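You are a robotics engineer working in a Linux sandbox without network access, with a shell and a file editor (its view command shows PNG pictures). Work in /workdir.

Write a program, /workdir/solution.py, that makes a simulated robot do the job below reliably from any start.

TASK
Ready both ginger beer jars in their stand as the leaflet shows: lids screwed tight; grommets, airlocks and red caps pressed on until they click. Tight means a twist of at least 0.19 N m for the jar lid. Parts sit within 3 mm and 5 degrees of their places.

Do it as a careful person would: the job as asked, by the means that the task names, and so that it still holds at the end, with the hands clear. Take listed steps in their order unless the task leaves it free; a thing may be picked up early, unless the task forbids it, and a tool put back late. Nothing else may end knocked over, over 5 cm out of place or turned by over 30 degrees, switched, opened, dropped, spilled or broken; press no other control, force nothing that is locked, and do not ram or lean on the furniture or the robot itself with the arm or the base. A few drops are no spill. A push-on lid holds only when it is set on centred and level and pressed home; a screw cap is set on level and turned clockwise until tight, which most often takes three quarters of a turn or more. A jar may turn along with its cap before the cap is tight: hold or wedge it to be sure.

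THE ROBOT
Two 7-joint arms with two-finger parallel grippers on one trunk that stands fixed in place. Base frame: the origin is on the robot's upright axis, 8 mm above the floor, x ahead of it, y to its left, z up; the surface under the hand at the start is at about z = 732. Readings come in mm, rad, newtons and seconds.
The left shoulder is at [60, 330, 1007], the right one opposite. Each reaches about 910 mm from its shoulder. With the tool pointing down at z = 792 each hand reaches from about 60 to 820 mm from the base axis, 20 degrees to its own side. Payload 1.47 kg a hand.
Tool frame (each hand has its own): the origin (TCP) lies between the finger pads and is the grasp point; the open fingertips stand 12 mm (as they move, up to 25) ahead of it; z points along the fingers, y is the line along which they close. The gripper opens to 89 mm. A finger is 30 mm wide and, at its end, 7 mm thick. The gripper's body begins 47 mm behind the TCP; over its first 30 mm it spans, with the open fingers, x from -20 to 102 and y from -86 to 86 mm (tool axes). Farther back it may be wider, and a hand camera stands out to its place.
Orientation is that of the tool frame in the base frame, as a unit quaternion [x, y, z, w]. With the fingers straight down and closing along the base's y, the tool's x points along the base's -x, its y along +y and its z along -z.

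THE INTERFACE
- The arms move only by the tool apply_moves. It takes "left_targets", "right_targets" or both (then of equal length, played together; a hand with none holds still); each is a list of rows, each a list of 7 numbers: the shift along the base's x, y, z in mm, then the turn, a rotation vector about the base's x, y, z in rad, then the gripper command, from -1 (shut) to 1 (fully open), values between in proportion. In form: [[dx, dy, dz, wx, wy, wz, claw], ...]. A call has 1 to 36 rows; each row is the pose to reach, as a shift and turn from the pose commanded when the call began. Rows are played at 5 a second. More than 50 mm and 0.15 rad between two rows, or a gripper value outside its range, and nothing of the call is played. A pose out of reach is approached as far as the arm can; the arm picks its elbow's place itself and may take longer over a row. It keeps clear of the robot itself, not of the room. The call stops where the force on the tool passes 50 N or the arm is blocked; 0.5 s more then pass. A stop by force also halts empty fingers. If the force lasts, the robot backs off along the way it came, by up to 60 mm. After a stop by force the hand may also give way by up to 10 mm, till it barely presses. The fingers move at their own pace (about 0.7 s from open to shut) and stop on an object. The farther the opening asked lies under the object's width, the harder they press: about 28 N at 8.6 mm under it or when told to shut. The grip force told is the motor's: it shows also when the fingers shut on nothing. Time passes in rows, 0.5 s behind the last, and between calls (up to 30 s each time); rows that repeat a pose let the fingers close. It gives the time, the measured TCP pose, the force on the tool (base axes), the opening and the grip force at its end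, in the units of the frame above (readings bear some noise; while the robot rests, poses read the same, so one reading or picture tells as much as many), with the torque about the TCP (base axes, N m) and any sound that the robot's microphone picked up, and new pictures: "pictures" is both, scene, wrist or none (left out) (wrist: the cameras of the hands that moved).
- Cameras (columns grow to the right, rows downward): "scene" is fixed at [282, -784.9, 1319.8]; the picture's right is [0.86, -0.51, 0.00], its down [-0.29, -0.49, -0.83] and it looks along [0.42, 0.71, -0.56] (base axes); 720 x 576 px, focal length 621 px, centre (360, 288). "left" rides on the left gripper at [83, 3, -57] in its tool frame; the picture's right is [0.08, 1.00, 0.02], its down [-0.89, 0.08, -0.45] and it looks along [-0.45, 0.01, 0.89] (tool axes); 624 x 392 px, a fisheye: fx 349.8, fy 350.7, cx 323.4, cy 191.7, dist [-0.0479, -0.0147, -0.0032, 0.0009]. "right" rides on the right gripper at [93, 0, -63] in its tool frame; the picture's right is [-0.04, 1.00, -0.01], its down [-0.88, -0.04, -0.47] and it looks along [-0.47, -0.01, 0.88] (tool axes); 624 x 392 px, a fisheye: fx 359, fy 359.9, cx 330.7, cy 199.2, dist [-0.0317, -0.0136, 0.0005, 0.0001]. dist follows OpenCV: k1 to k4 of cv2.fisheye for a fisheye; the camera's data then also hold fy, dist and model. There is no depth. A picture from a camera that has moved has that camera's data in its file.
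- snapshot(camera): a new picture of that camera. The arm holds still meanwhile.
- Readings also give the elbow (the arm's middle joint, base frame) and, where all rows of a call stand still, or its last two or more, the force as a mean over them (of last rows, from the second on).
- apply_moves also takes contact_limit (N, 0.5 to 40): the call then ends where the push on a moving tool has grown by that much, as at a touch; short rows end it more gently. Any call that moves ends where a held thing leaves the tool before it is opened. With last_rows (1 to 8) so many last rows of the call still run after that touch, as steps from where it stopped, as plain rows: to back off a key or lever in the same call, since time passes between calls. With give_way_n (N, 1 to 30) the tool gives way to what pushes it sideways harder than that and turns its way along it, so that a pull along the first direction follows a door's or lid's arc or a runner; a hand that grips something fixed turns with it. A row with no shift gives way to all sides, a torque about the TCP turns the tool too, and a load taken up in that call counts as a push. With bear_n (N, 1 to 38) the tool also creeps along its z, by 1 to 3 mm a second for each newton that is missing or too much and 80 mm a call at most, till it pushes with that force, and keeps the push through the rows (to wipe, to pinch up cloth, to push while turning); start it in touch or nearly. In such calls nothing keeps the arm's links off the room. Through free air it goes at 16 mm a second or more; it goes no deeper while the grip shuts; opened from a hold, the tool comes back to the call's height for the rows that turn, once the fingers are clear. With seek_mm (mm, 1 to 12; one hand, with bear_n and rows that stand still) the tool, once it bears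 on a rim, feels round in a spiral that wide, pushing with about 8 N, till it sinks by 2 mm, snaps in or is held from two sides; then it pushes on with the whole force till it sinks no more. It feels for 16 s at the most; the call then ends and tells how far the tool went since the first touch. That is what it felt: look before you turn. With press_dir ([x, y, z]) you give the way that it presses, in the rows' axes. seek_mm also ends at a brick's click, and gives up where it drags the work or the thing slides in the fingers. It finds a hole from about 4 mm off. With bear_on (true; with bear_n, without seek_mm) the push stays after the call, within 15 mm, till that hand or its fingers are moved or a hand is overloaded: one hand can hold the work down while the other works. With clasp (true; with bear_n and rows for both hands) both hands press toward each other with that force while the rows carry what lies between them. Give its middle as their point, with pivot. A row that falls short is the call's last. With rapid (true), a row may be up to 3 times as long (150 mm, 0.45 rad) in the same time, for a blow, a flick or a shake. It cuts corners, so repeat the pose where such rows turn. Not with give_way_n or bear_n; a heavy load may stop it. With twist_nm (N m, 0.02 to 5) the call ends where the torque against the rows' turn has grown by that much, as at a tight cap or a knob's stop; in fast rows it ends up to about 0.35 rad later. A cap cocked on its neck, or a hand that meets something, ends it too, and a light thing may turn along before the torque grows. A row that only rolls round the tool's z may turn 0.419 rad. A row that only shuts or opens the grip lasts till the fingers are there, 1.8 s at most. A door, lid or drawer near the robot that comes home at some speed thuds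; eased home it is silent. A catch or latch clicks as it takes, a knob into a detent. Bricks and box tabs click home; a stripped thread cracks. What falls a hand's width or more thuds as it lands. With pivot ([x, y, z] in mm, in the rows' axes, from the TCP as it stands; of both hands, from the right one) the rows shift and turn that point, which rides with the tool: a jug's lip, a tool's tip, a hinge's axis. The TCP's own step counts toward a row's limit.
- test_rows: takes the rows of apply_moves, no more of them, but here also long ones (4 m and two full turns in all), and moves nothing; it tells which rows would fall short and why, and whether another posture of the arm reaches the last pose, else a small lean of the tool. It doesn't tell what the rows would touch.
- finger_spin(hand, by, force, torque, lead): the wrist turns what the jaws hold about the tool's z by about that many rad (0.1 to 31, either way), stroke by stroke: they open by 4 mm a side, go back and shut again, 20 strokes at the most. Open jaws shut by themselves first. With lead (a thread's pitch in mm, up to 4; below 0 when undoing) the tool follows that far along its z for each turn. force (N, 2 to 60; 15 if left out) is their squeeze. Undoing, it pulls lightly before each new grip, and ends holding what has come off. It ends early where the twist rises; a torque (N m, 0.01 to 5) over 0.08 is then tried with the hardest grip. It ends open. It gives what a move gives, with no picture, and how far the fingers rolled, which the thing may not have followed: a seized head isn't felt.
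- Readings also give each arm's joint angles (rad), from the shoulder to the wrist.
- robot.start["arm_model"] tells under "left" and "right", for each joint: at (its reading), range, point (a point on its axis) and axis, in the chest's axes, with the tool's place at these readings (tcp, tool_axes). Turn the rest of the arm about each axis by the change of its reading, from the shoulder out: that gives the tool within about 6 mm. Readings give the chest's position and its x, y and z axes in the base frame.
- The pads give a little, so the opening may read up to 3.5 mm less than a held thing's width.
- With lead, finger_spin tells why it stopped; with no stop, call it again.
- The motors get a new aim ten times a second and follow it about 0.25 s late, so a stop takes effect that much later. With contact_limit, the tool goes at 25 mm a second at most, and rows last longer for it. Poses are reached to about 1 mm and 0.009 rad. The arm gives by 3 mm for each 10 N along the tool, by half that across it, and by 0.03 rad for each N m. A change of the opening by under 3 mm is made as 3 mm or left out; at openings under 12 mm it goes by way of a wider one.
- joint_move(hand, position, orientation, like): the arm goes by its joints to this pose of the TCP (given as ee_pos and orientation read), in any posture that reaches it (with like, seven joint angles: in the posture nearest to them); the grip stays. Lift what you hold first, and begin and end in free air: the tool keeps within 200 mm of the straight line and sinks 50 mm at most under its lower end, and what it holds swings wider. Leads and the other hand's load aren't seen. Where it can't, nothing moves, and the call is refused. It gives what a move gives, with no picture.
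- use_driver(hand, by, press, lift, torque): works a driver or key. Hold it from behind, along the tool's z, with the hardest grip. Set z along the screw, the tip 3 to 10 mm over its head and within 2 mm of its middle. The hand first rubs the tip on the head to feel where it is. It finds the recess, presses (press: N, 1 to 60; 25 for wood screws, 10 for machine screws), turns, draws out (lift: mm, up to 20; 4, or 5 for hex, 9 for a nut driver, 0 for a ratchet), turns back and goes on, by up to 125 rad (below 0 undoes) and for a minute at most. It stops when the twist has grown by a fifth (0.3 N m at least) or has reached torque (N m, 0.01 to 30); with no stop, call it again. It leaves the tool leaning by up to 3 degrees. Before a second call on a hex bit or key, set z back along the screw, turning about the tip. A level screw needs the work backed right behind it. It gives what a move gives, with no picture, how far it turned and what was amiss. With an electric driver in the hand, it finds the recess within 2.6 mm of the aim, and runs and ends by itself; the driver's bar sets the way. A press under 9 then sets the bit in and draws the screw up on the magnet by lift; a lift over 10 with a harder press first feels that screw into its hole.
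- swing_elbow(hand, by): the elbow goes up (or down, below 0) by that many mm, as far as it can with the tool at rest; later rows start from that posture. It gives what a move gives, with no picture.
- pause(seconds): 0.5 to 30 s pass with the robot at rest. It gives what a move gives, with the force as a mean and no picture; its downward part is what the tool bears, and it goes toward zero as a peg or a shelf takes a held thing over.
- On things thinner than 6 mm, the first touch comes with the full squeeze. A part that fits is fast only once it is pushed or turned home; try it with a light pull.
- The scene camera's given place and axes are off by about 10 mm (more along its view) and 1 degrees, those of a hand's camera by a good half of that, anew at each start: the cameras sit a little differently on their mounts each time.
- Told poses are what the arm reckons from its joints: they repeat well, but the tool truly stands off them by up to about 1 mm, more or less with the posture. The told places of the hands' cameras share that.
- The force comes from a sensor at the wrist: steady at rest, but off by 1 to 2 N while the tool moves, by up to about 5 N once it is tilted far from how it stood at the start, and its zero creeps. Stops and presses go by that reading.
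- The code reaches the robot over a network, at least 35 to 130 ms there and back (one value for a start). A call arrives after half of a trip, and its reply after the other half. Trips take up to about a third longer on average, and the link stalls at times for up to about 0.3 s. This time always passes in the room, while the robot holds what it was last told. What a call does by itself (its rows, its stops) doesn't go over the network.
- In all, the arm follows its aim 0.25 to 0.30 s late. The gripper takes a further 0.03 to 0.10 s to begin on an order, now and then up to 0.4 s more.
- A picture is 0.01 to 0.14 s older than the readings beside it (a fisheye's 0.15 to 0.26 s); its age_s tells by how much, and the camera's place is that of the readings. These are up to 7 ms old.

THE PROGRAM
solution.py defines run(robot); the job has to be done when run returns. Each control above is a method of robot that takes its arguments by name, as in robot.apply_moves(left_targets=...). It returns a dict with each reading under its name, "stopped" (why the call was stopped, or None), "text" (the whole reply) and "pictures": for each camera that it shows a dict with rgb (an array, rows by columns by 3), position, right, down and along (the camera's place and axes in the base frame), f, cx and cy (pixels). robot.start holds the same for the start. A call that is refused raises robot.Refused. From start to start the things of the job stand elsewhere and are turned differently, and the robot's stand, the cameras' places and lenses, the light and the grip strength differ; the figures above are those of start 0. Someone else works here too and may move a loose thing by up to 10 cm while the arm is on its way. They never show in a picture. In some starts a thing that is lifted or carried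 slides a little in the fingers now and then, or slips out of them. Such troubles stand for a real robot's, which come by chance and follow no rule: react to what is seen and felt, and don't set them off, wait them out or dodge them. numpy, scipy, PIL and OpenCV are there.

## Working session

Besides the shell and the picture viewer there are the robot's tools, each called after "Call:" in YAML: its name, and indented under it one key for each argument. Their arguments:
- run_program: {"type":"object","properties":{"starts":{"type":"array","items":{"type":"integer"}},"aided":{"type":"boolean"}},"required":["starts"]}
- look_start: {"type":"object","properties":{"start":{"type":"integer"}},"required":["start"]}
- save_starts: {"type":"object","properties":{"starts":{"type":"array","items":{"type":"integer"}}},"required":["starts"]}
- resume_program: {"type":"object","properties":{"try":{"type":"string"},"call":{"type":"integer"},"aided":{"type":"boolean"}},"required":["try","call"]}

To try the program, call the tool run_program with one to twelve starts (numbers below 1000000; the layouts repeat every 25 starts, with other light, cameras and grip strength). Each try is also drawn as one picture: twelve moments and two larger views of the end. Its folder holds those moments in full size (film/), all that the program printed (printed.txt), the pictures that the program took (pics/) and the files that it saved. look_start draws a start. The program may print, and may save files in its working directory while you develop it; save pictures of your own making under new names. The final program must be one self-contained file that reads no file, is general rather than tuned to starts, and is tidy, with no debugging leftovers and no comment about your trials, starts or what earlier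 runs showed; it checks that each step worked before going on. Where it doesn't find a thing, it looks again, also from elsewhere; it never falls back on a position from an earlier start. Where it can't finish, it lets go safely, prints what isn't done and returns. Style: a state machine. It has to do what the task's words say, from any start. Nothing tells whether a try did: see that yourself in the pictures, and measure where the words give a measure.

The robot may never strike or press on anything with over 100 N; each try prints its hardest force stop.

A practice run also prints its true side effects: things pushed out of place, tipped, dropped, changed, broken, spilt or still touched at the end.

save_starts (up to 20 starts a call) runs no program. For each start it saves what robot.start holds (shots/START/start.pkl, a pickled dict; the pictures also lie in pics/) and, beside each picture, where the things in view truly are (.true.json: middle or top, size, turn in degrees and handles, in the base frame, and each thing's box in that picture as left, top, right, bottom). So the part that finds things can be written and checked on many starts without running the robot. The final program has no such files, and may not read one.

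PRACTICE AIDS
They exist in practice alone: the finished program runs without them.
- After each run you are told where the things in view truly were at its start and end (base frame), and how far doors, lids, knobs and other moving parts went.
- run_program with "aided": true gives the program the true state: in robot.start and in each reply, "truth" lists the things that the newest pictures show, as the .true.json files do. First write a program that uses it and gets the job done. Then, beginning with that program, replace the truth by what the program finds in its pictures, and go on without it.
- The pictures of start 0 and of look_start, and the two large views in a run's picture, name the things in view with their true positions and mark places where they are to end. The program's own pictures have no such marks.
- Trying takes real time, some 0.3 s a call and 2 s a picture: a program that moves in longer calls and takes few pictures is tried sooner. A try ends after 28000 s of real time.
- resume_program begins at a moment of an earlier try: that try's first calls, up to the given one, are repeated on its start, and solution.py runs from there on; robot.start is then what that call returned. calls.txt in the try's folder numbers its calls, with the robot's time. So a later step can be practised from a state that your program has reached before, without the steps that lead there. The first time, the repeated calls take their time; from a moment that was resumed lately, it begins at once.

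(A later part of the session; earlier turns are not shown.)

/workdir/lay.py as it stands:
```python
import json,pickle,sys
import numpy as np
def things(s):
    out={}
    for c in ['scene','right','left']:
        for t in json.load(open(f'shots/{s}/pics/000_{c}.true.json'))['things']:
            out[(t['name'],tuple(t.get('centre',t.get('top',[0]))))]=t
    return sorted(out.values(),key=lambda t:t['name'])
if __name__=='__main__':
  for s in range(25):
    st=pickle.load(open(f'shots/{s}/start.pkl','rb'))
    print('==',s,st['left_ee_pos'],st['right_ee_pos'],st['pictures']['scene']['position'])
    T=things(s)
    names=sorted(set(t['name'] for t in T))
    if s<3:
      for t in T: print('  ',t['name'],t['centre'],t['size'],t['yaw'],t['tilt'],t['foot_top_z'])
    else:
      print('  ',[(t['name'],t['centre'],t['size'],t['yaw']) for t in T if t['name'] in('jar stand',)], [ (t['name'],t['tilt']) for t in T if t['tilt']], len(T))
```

View /workdir/v/m0.jpg

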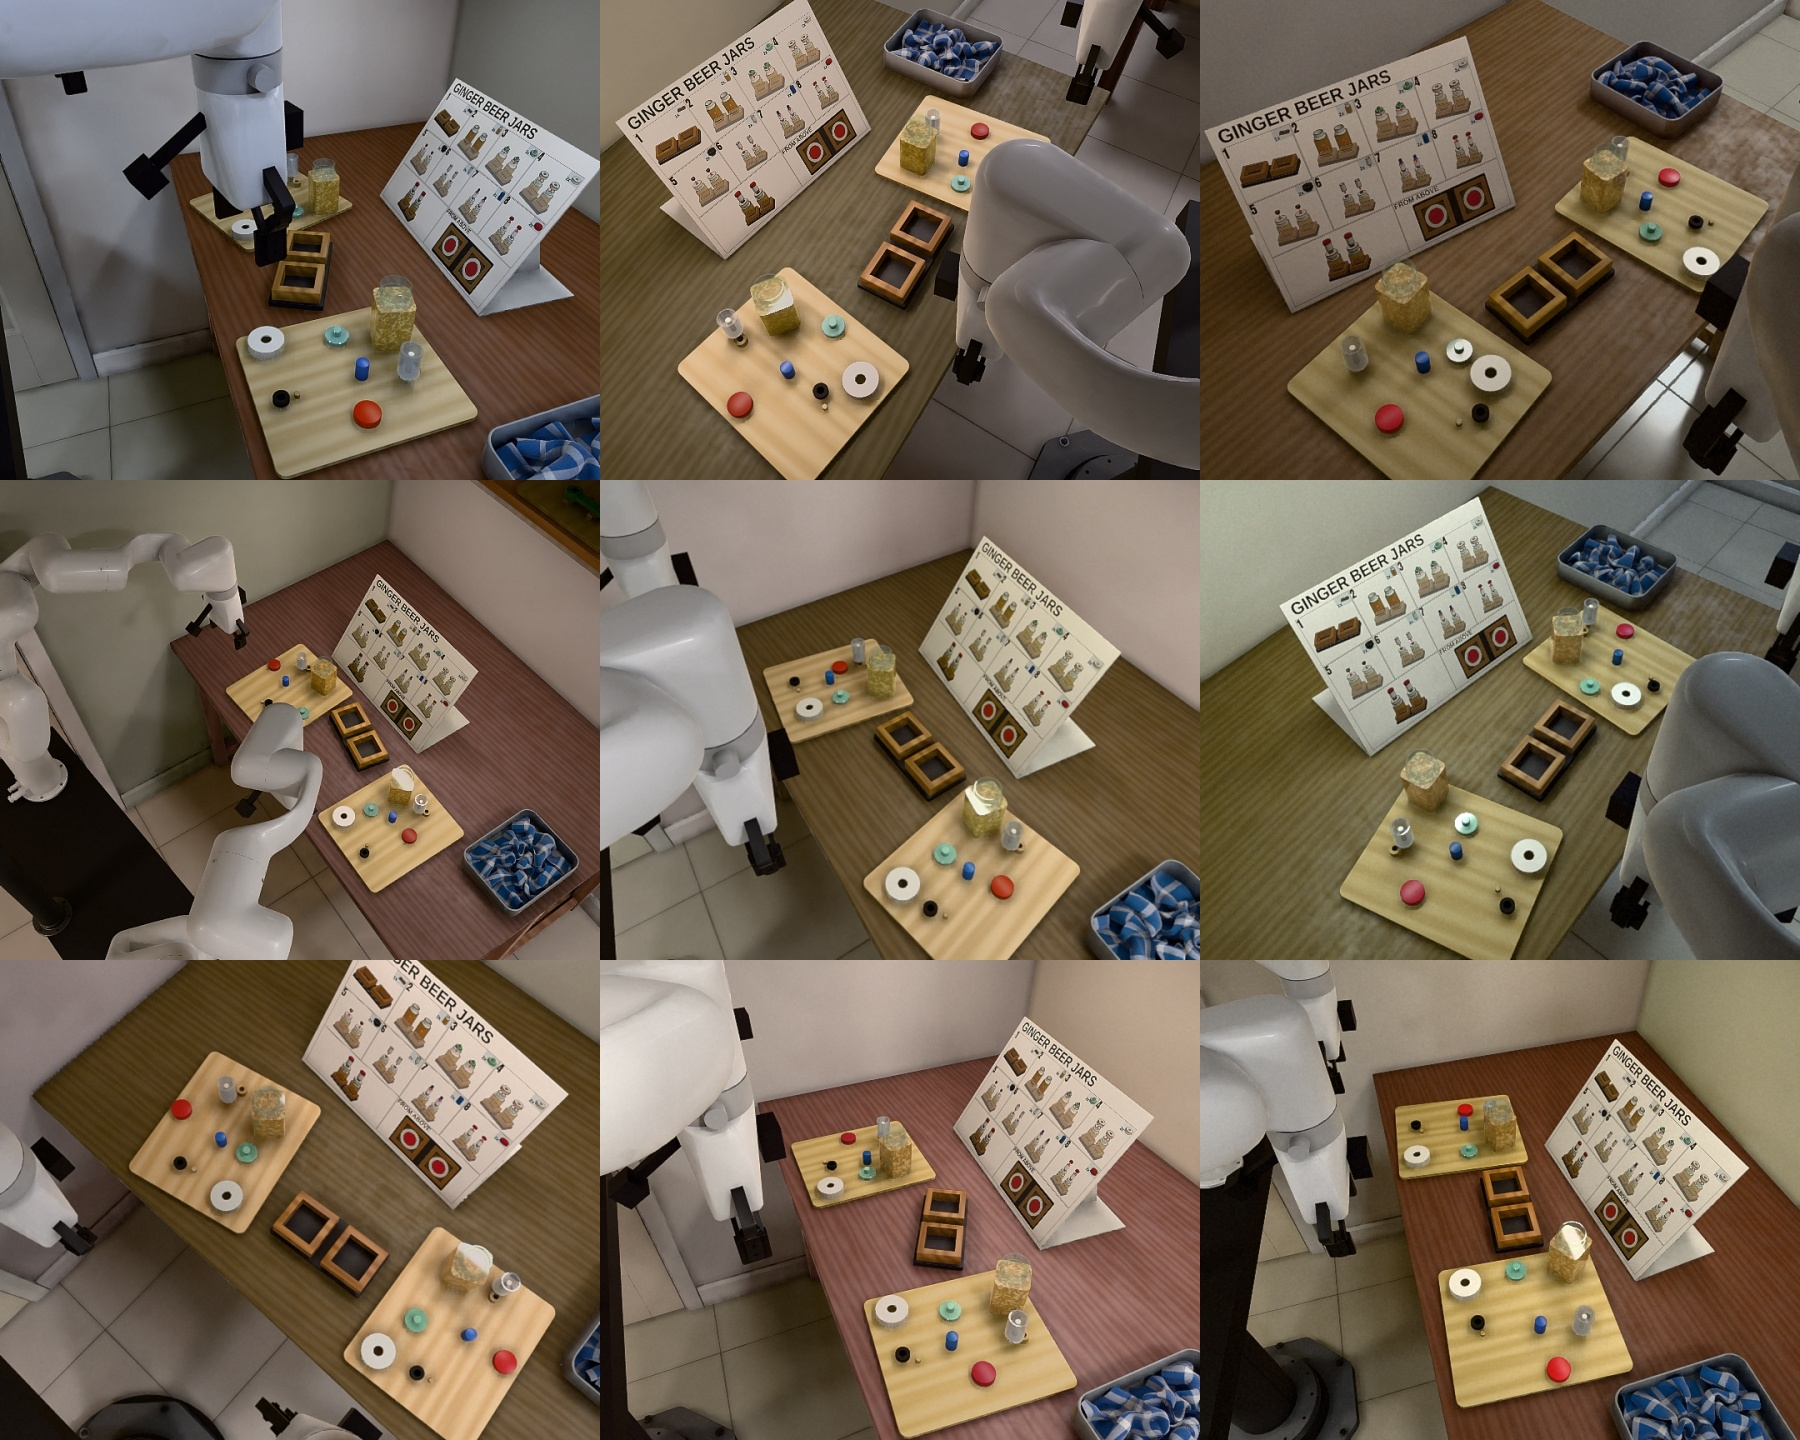

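View /workdir/v/m1.jpg

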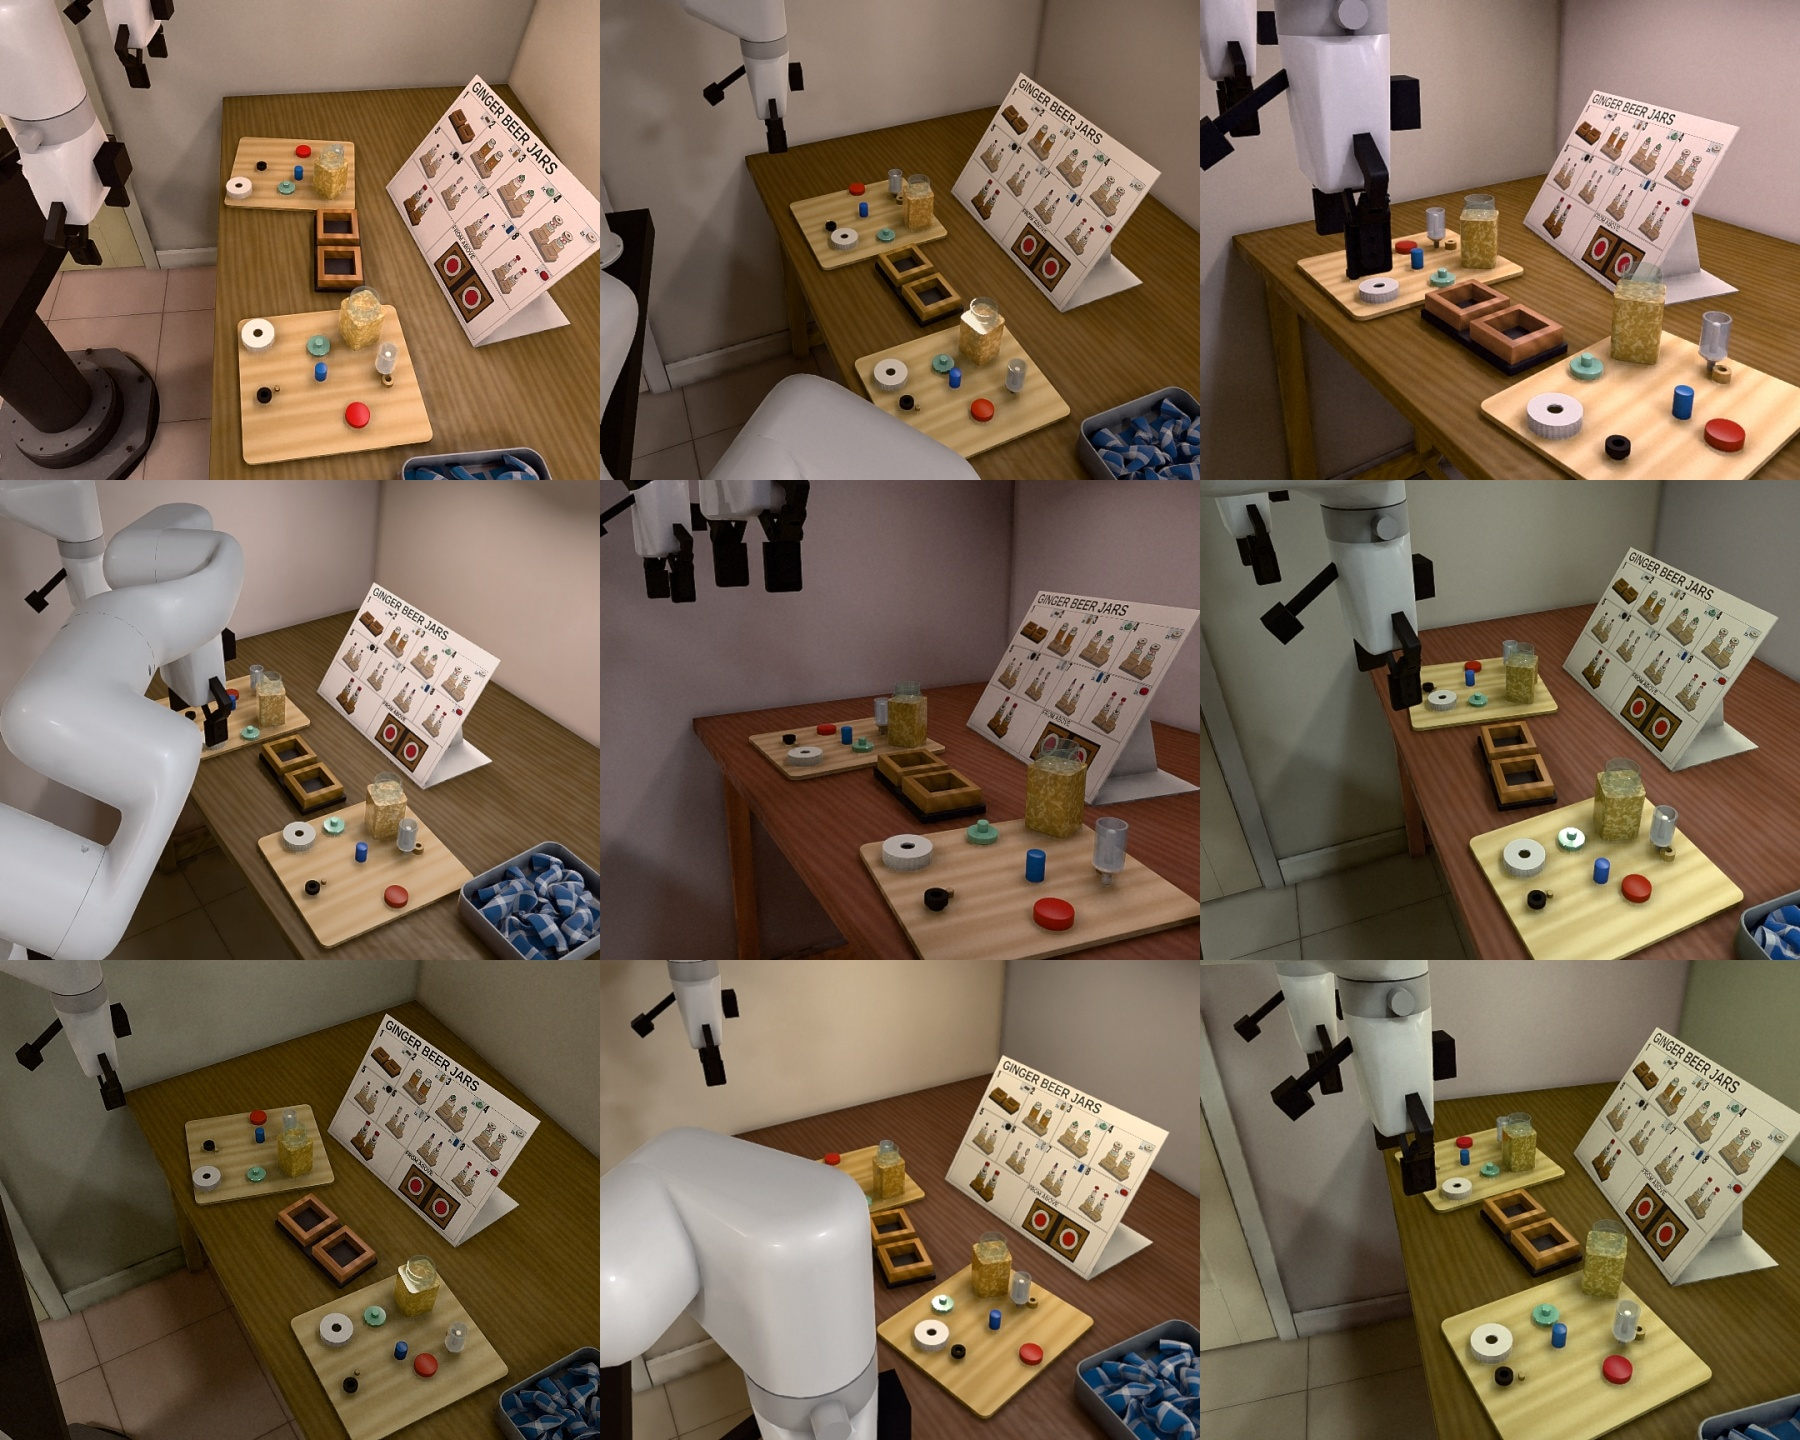

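```bash
cd /workdir && cat > lay2.py <<'E'
from lay import *
import cv2
col={'airlock':(200,200,200),'airlock float':(255,0,0),'dust cap':(0,0,255),'glass weight':(150,200,0),'grommet':(0,0,0),'jar lid':(120,120,120),'starter jar':(0,180,220),'jar stand':(0,80,160),'parts board':(0,160,0)}
ims=[]
for s in range(25):
    im=np.full((260,440,3),255,np.uint8)
    P=lambda x,y:(int(220-y*0.37),int(250-(x-350)*0.37))
    T=things(s)
    mind=[]
    for t in T:
        c=t['centre'];a=np.radians(t['yaw']);R=np.array([[np.cos(a),-np.sin(a)],[np.sin(a),np.cos(a)]])
        if t['name'] in('jar stand','parts board','starter jar'):
            q=[P(*(R@np.array([u*t['size'][0]/2,v*t['size'][1]/2])+c[:2])) for u,v in[(1,1),(1,-1),(-1,-1),(-1,1)]]
            cv2.polylines(im,[np.array(q)],True,col[t['name']],1)
        else: cv2.circle(im,P(*c[:2]),int(t['size'][0]/2*.37),col.get(t['name'],(255,0,255)),-1)
    cv2.putText(im,str(s),(5,20),0,0.6,(0,0,0))
    cv2.rectangle(im,(0,0),(439,259),(0,0,0))
    ims.append(im)
    parts=[t for t in T if t['name'] not in('jar stand','parts board')]
    st=[t for t in T if t['name']=='jar stand'][0]
    d=[(round(np.hypot(*(np.array(a['centre'][:2])-b['centre'][:2]))-a['size'][0]/2-b['size'][0]/2),a['name'],b['name']) for i,a in enumerate(parts) for b in parts[i+1:]]
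    r=[round(np.hypot(t['centre'][0]-60,t['centre'][1]-(330 if t['centre'][1]>st['centre'][1] else -330))) for t in parts]
    print(s,sorted(d)[:3],max(r),min(r),[round(np.hypot(st['centre'][0]-60,st['centre'][1]-y)) for y in(330,-330)], st['foot_top_z'])
ims+= [ims[0]*0]*3
cv2.imwrite('v/lay.png',np.vstack([np.hstack(ims[i*4:i*4+4]) for i in range(7)]))
E
python3 lay2.py
```

```text
0 [(19, 'glass weight', 'starter jar'), (27, 'airlock float', 'glass weight'), (33, 'glass weight', 'starter jar')] 807 426 [764, 622] [732.0, 768.0]
1 [(23, 'grommet', 'jar lid'), (24, 'glass weight', 'jar lid'), (28, 'airlock float', 'glass weight')] 798 458 [732, 596] [746.0, 784.0]
2 [(12, 'glass weight', 'jar lid'), (18, 'grommet', 'jar lid'), (25, 'airlock float', 'glass weight')] 751 517 [709, 708] [746.0, 783.0]
3 [(12, 'glass weight', 'jar lid'), (20, 'airlock', 'starter jar'), (23, 'grommet', 'jar lid')] 784 467 [825, 720] [730.0, 766.0]
4 [(14, 'airlock', 'dust cap'), (19, 'airlock float', 'dust cap'), (19, 'grommet', 'jar lid')] 774 532 [725, 819] [733.0, 770.0]
5 [(21, 'grommet', 'jar lid'), (22, 'airlock float', 'glass weight'), (23, 'glass weight', 'jar lid')] 758 534 [733, 685] [736.0, 772.0]
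6 [(22, 'airlock float', 'glass weight'), (24, 'glass weight', 'starter jar'), (25, 'airlock', 'starter jar')] 741 545 [701, 688] [732.0, 769.0]
7 [(17, 'airlock float', 'glass weight'), (18, 'glass weight', 'starter jar'), (29, 'airlock', 'starter jar')] 716 516 [800, 747] [745.0, 780.0]
8 [(19, 'airlock', 'starter jar'), (32, 'glass weight', 'starter jar'), (34, 'airlock float', 'dust cap')] 761 473 [699, 759] [750.0, 789.0]
9 [(19, 'airlock float', 'glass weight'), (23, 'airlock', 'starter jar'), (23, 'airlock float', 'glass weight')] 798 459 [713, 824] [737.0, 774.0]
10 [(13, 'airlock float', 'glass weight'), (13, 'grommet', 'jar lid'), (23, 'grommet', 'jar lid')] 720 482 [661, 746] [738.0, 774.0]
11 [(18, 'airlock', 'dust cap'), (24, 'airlock float', 'dust cap'), (32, 'glass weight', 'starter jar')] 826 498 [660, 743] [747.0, 785.0]
12 [(17, 'airlock float', 'dust cap'), (20, 'glass weight', 'jar lid'), (26, 'airlock', 'starter jar')] 737 472 [750, 683] [747.0, 786.0]
13 [(20, 'airlock float', 'glass weight'), (25, 'airlock', 'starter jar'), (39, 'glass weight', 'starter jar')] 797 432 [785, 649] [730.0, 767.0]
14 [(18, 'airlock float', 'dust cap'), (21, 'grommet', 'jar lid'), (22, 'glass weight', 'jar lid')] 790 474 [755, 629] [741.0, 777.0]
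15 [(16, 'airlock float', 'dust cap'), (22, 'airlock', 'dust cap'), (24, 'glass weight', 'jar lid')] 716 503 [719, 707] [736.0, 773.0]
16 [(15, 'grommet', 'jar lid'), (22, 'airlock', 'starter jar'), (24, 'glass weight', 'starter jar')] 769 468 [641, 731] [744.0, 780.0]
17 [(15, 'airlock', 'dust cap'), (16, 'grommet', 'jar lid'), (18, 'airlock float', 'glass weight')] 784 488 [804, 678] [743.0, 779.0]
18 [(14, 'grommet', 'jar lid'), (17, 'glass weight', 'jar lid'), (19, 'grommet', 'jar lid')] 817 441 [791, 599] [740.0, 776.0]
19 [(16, 'airlock float', 'glass weight'), (23, 'grommet', 'jar lid'), (28, 'glass weight', 'starter jar')] 721 529 [708, 714] [747.0, 783.0]
20 [(31, 'glass weight', 'jar lid'), (31, 'grommet', 'jar lid'), (33, 'glass weight', 'starter jar')] 806 480 [798, 668] [737.0, 773.0]
21 [(14, 'glass weight', 'jar lid'), (15, 'airlock float', 'glass weight'), (20, 'glass weight', 'starter jar')] 750 493 [697, 757] [742.0, 780.0]
22 [(14, 'grommet', 'jar lid'), (27, 'airlock', 'dust cap'), (29, 'airlock', 'dust cap')] 764 485 [699, 776] [742.0, 777.0]
23 [(19, 'glass weight', 'starter jar'), (22, 'airlock', 'dust cap'), (22, 'grommet', 'jar lid')] 774 434 [772, 601] [737.0, 772.0]
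24 [(16, 'grommet', 'jar lid'), (27, 'glass weight', 'starter jar'), (32, 'airlock', 'starter jar')] 739 541 [724, 731] [748.0, 784.0]
```

View /workdir/v/lay.png

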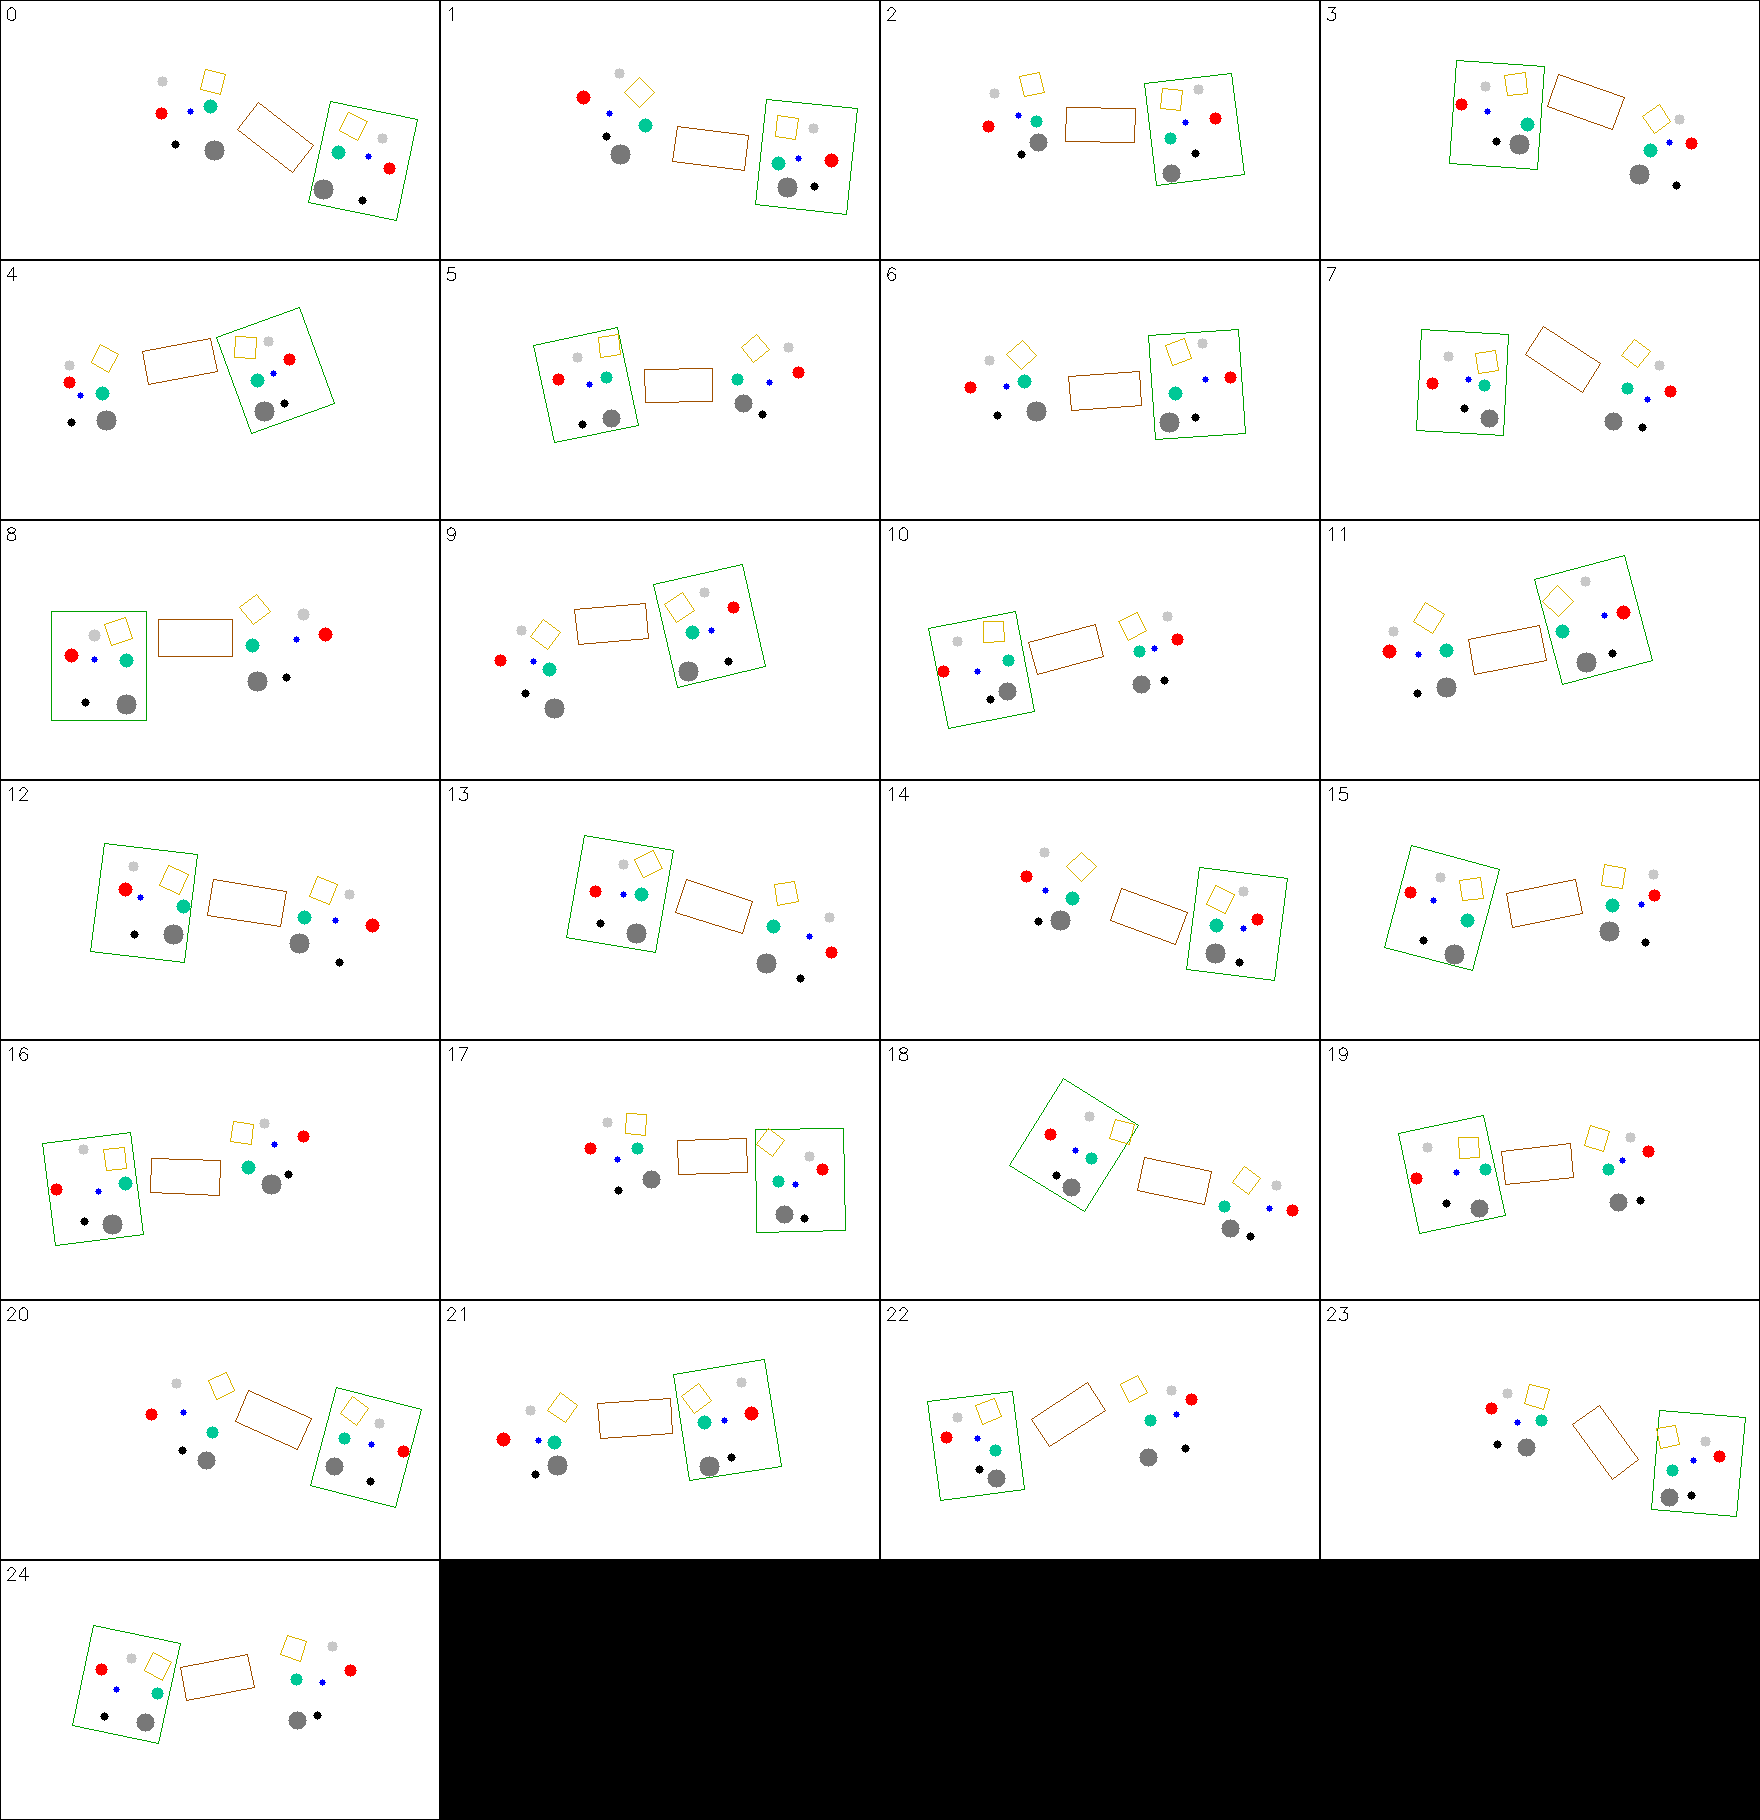

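```bash
cd /workdir && cat > base0.py <<'E'
import math, pickle, os, sys, time
import numpy as np, cv2
from scipy.spatial.transform import Rotation as Rot

def frame(yaw, tilt):
    f = np.array([math.cos(yaw), math.sin(yaw), 0.]); up = np.array([0, 0, 1.])
    x = math.cos(tilt)*f + math.sin(tilt)*up
    z = math.sin(tilt)*f - math.cos(tilt)*up
    return np.column_stack([x, np.cross(z, x), z])
LOG=[]
class Arm:
    def __init__(s, robot, name):
        s.r=robot; s.n=name; s.sg=1 if name=='left' else -1
        s.last=robot.start; s.sync(); s.w=s.last[name+'_gripper_width']
        s.sh=np.array([60,330.*s.sg,1007])
    def sync(s):
        s.p=np.array(s.last[s.n+'_ee_pos'],float)
        R=Rot.from_quat(s.last[s.n+'_orientation']).as_matrix()
        s.R=R
        s.yaw=math.atan2(R[0,1],-R[1,1])
        if abs(s.yaw)>3: s.yaw=-math.pi*s.sg
        s.tilt=math.asin(R[2,0])
    def g(s,k): return np.array(s.last[s.n+'_'+k])
    def call(s,rows,**k):
        s.last=s.r.apply_moves(**{s.n+'_targets':rows},**k); return s.last
    def go(s,p=None,yaw=None,tilt=None,w=None,step=35,rstep=0.12,hold=0,v=True,**k):
        p=s.p if p is None else np.array(p,float); yaw=s.yaw if yaw is None else yaw; tilt=s.tilt if tilt is None else tilt
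        if w is not None: s.w=w
        n=max(1,math.ceil(np.linalg.norm(p-s.p)/step),math.ceil(math.hypot(yaw-s.yaw,tilt-s.tilt)/rstep))
        way=[(s.p+(p-s.p)*t,frame(s.yaw+(yaw-s.yaw)*t,s.tilt+(tilt-s.tilt)*t)) for t in list(np.arange(1,n+1)/n)+[1]*hold]
        for i in range(0,len(way),36):
            rows=[[*(q-s.p),*Rot.from_matrix(R@s.R.T).as_rotvec(),float(np.clip(s.w/44.4-1,-1,1))] for q,R in way[i:i+36]]
            s.call(np.array(rows).tolist(),**k)
            s.p,s.R=way[i:i+36][-1]
            if s.last['stopped']: break
        s.yaw,s.tilt=yaw,tilt
        if v: s.show()
        if s.last['stopped']: s.sync()
        return s.last
    def show(s):
        e=Rot.from_matrix(Rot.from_quat(s.g('orientation')).as_matrix()@s.R.T).as_rotvec()
        print(s.n,'t',s.last['clock'],'p',s.g('ee_pos'),'err',(s.g('ee_pos')-s.p).round(1),e.round(3),'F',s.g('contact_force'),'T',s.g('torque'),'w',s.g('gripper_width'),s.g('gripper_force'),s.last['stopped'])
    def snap(s,tag='',cam=None):
        cam=cam or s.n
        r=s.r.snapshot(camera=cam)
        LOG.append(dict(tag=tag,hand=s.n,pic=r['pictures'][cam],p=s.g('ee_pos'),q=s.g('orientation'),w=float(s.g('gripper_width')),truth=r.get('truth')))
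        return r
def dump(): pickle.dump(LOG,open('log.pkl','wb'))
E
cat base0.py > solution.py; cat >> solution.py <<'E'
def run(robot):
    print(os.getcwd())
    L,R=Arm(robot,'left'),Arm(robot,'right')
    print(robot.start['truth'][:2] if isinstance(robot.start['truth'],list) else robot.start['truth'])
    L.go([480,200,1020],0,0.45); print(L.last['text'])
    R.go([480,-250,1020],0,0.45); print(R.last['text'])
    r=L.snap(); print(r['text'], r.keys()); R.snap()
    R.go([540,-380,920]); R.snap(); R.snap(cam='scene')
    R.go([470,-290,830]); R.snap()
    R.go([560,-400,850],w=0,hold=4); R.snap()
    R.go([600,-430,870],w=40,hold=4); R.snap(); R.snap(cam='scene')
    R.go([600,-430,900],w=89); 
    R.go([630,-360,900]); R.snap()
    R.go([590,-170,880]); R.snap()
    print(R.last['text'])
    dump()
E
```

```text
(no output)
```

Call:
run_program:
  starts: [0]
  aided: true

```text
start 0: the program ran to its end; ended at 26 s after 19 calls; force stops 0; side effects: none; picture: runs/003_start0/film.png
truly, at the start (base frame, mm): jar stand middle [655.0, -149.0, 750.0], turned -128.0 degrees; starter jar middle [805.0, 20.0, 794.0], turned -14.0 degrees; glass weight middle [739.0, 27.0, 752.0], turned 129.0 degrees; airlock float middle [723.0, 80.0, 756.0], turned 165.0 degrees; starter jar middle [684.0, -360.0, 794.0], turned 63.0 degrees; glass weight middle [614.0, -321.0, 752.0], turned -72.0 degrees; airlock float middle [604.0, -400.0, 756.0], turned -65.0 degrees; jar lid middle [619.0, 14.0, 749.0], turned -66.0 degrees; grommet middle [635.0, 119.0, 749.0], turned 131.0 degrees; airlock middle [805.0, 156.0, 774.0], turned -41.0 degrees; dust cap middle [719.0, 158.0, 748.0], turned -160.0 degrees; jar lid middle [514.0, -280.0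, 749.0], turned 158.0 degrees; grommet middle [483.0, -384.0, 749.0], turned 2.0 degrees; airlock middle [652.0, -440.0, 774.0], turned 130.0 degrees; dust cap middle [570.0, -459.0, 748.0], turned -70.0 degrees; parts board middle [590.0, -387.0, 743.0], turned -102.0 degrees
truly, at the end (base frame, mm): jar stand middle [655.0, -149.0, 750.0], turned -128.0 degrees; starter jar middle [805.0, 20.0, 794.0], turned -14.0 degrees; glass weight middle [739.0, 27.0, 752.0], turned 129.0 degrees; airlock float middle [723.0, 80.0, 756.0], turned 165.0 degrees; starter jar middle [684.0, -360.0, 794.0], turned 63.0 degrees; glass weight middle [614.0, -321.0, 752.0], turned -72.0 degrees; airlock float middle [604.0, -400.0, 756.0], turned -65.0 degrees; jar lid middle [619.0, 14.0, 749.0], turned -66.0 degrees; grommet middle [635.0, 119.0, 749.0], turned 131.0 degrees; airlock middle [805.0, 156.0, 774.0], turned -41.0 degrees; dust cap middle [719.0, 158.0, 748.0], turned -160.0 degrees; jar lid middle [514.0, -280.0, 749.0], turned 158.0 degrees; grommet middle [483.0, -384.0, 749.0], turned 2.0 degrees; airlock middle [652.0, -440.0, 774.0], turned 130.0 degrees; dust cap middle [570.0, -459.0, 748.0], turned -70.0 degrees; parts board middle [590.0, -387.0, 743.0], turned -102.0 degrees
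e: [0.08, 0.08, 0.02]
left_gripper_width: 88.8
left_gripper_force: 0.0
left_joint angles: [0.127, -0.429, 0.208, 2.454, -0.091, 0.684, 0.391]
left_elbow: [-16.0, 329.0, 1294.9]
right_ee_pos: [479.8, -249.4, 1019.3]
right_orientation: [0.975, -0.001, 0.222, -0.001]
right_contact_force: [0.0, 0.0, -0.5]
right_torque: [0.0, -0.02, 0.03]
right_gripper_width: 88.8
right_gripper_force: 0.1
right_joint angles: [0.532, -0.494, -0.281, 2.492, -0.372, 0.717, 0.487]
right_elbow: [-14.1, -391.1, 1289.0]
right joints allow a turn about the tool's z of: [3.665, -4.014]
chest position: [0.1, 0.0, 1006.9]
chest axes: [[1.0, 0.0, 0.0], [0.0, 1.0, 0.0], [0.0, 0.0, 1.0]]
taken dict_keys(['stopped', 'text', 'taken', 'truth', 'pictures'])
right t 14.3 p [ 540.3 -380.8  919.5] err [ 0.3 -0.8 -0.5] [0.002 0.002 0.   ] F [-0.3 -0.1 -0.2] T [ 0.01 -0.06  0.03] w 88.8 0.0 None
right t 16.4 p [ 469.8 -289.4  829.5] err [-0.2  0.6 -0.5] [0.    0.002 0.   ] F [-0.3  0.1 -0.1] T [-0.01 -0.05  0.02] w 88.8 0.0 None
right t 19.0 p [ 560.  -399.5  850. ] err [0.  0.5 0. ] [ 0.001 -0.002  0.004] F [-0.1  0.1 -0.2] T [-0.01 -0.04  0.02] w 0.0 23.4 None
right t 21.0 p [ 599.6 -430.   870. ] err [-0.4  0.   0. ] [ 0.001 -0.002  0.004] F [-0.2  0.1 -0.2] T [-0.01 -0.05  0.02] w 40.0 0.0 None
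right t 22.7 p [ 600.2 -430.3  899.9] err [ 0.2 -0.3 -0.1] [-0.002  0.007 -0.002] F [-0.2  0.1 -0.4] T [-0.01 -0.06  0.02] w 88.8 0.0 None
right t 24.2 p [ 629.9 -360.   899.2] err [-0.1  0.  -0.8] [ 0.     0.    -0.002] F [-0.3  0.1 -0.2] T [-0.01 -0.05  0.02] w 88.8 0.2 None
right t 26.2 p [ 590.4 -170.8  880.2] err [ 0.4 -0.8  0.2] [-0.001 -0.002 -0.004] F [ 0.2 -0.4 -0.3] T [ 0.03 -0.01  0.04] w 88.8 0.1 None
clock: 26.2
left_ee_pos: [480.4, 199.6, 1020.0]
left_orientation: [0.975, -0.002, 0.222, 0.0]
left_contact_force: [0.3, -0.4, -0.1]
left_torque: [0.04, 0.04, 0.0]
left_gripper_width: 88.8
left_gripper_force: 0.1
left_joint angles: [0.129, -0.431, 0.208, 2.456, -0.091, 0.686, 0.391]
left_elbow: [-15.9, 328.8, 1294.9]
right_ee_pos: [590.4, -170.8, 880.2]
right_orientation: [0.975, -0.002, 0.224, 0.001]
right_contact_force: [0.2, -0.4, -0.3]
right_torque: [0.03, -0.01, 0.04]
right_gripper_width: 88.8
right_gripper_force: 0.1
right_joint angles: [1.044, 0.237, -0.73, 2.269, -0.003, 0.267, 0.368]
right_elbow: [143.9, -255.0, 1283.1]
right joints allow a turn about the tool's z of: [3.491, -3.665]
chest position: [0.1, -0.1, 1006.9]
chest axes: [[1.0, 0.0, 0.0], [0.0, 1.0, 0.0001], [0.0, -0.0001, 1.0]]
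```

```bash
cd /workdir && ls runs/003_start0 runs/003_start0/pics; head -c 1200 runs/003_start0/printed.txt; cat runs/003_start0/calls.txt | head -8; cat > mont.py <<'E'
import sys,cv2,glob,numpy as np
def mont(ims,cols,out,size=(624,392)):
    ims=[cv2.resize(i,size,interpolation=cv2.INTER_AREA if i.shape[1]>size[0] else cv2.INTER_CUBIC) for i in ims]
    while len(ims)%cols: ims.append(ims[0]*0)
    cv2.imwrite(out,np.vstack([np.hstack(ims[i:i+cols]) for i in range(0,len(ims),cols)]))
if __name__=='__main__':
    mont([cv2.imread(f) for f in sys.argv[2:]],int(sys.argv[1]),'v/m.png')
E
python3 mont.py 3 $(ls runs/003_start0/pics/*.png | tail -9)
```

```text
runs/003_start0:
calls.txt
film
film.png
log.pkl
pics
printed.txt
solution.py

runs/003_start0/pics:
000_left.json
000_left.png
000_right.json
000_right.png
000_scene.json
000_scene.png
005_left.json
005_left.png
006_right.json
006_right.png
008_right.json
008_right.png
009_scene.json
009_scene.png
011_right.json
011_right.png
013_right.json
013_right.png
016_right.json
016_right.png
017_scene.json
017_scene.png
020_right.json
020_right.png
022_right.json
022_right.png
/workdir/runs/003_start0
[{'name': 'jar stand', 'centre': [655.0, -149.0, 750.0], 'size': [189.0, 92.0, 37.0], 'yaw': -128.0, 'tilt': 0, 'foot_top_z': [732.0, 768.0]}, {'name': 'starter jar', 'centre': [805.0, 20.0, 794.0], 'size': [56.0, 56.0, 106.0], 'yaw': -14.0, 'tilt': 0, 'foot_top_z': [742.0, 847.0]}]
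left t 6.1 p [ 480.6  200.  1019.6] err [ 0.6  0.  -0.4] [0.    0.002 0.   ] F [ 0.3 -0.2  0.1] T [ 0.02  0.05 -0.01] w 88.8 0.0 None
clock: 6.1
left_ee_pos: [480.6, 200.0, 1019.6]
left_orientation: [0.975, 0.0, 0.222, 0.0]
left_contact_force: [0.3, -0.2, 0.1]
left_torque: [0.02, 0.05, -0.01]
left_gripper_width: 88.8
left_gripper_force: 0.0
left_joint angles: [0.127, -0.429, 0.209, 2.456, -0.091, 0.684, 0.394]
left_elbow: [-16.0, 329.0, 1294.9]
right_ee_pos: [456.2, -376.9, 1030.1]
right_orientation: [0.0, 1.0, 0.0, 0.0]
right_contact_force: [0.1, 0.2, 0.0]
right_torque: [-0.02, 0.01, 0.0]
right_gripper_width: 88.8
right_gripper_force: 0.0
right_joint angles: [1.354, -0.819, -1.059, 2.086, -0.691, 1.545, -2.649]
right_elbow: [62.1, -532.0, 1225.9]
left joints allow a turn about the tool's z of: [4.189, -3.491]
chest position: [0.1, 0.0, 1006.9]
chest axes: [[1.0, 0.0, -0.0001], 1 6.1 s apply_moves
2 12.1 s apply_moves
3 12.3 s snapshot
4 12.4 s snapshot
5 14.3 s apply_moves
6 14.5 s snapshot
7 14.6 s snapshot
8 16.4 s apply_moves
```

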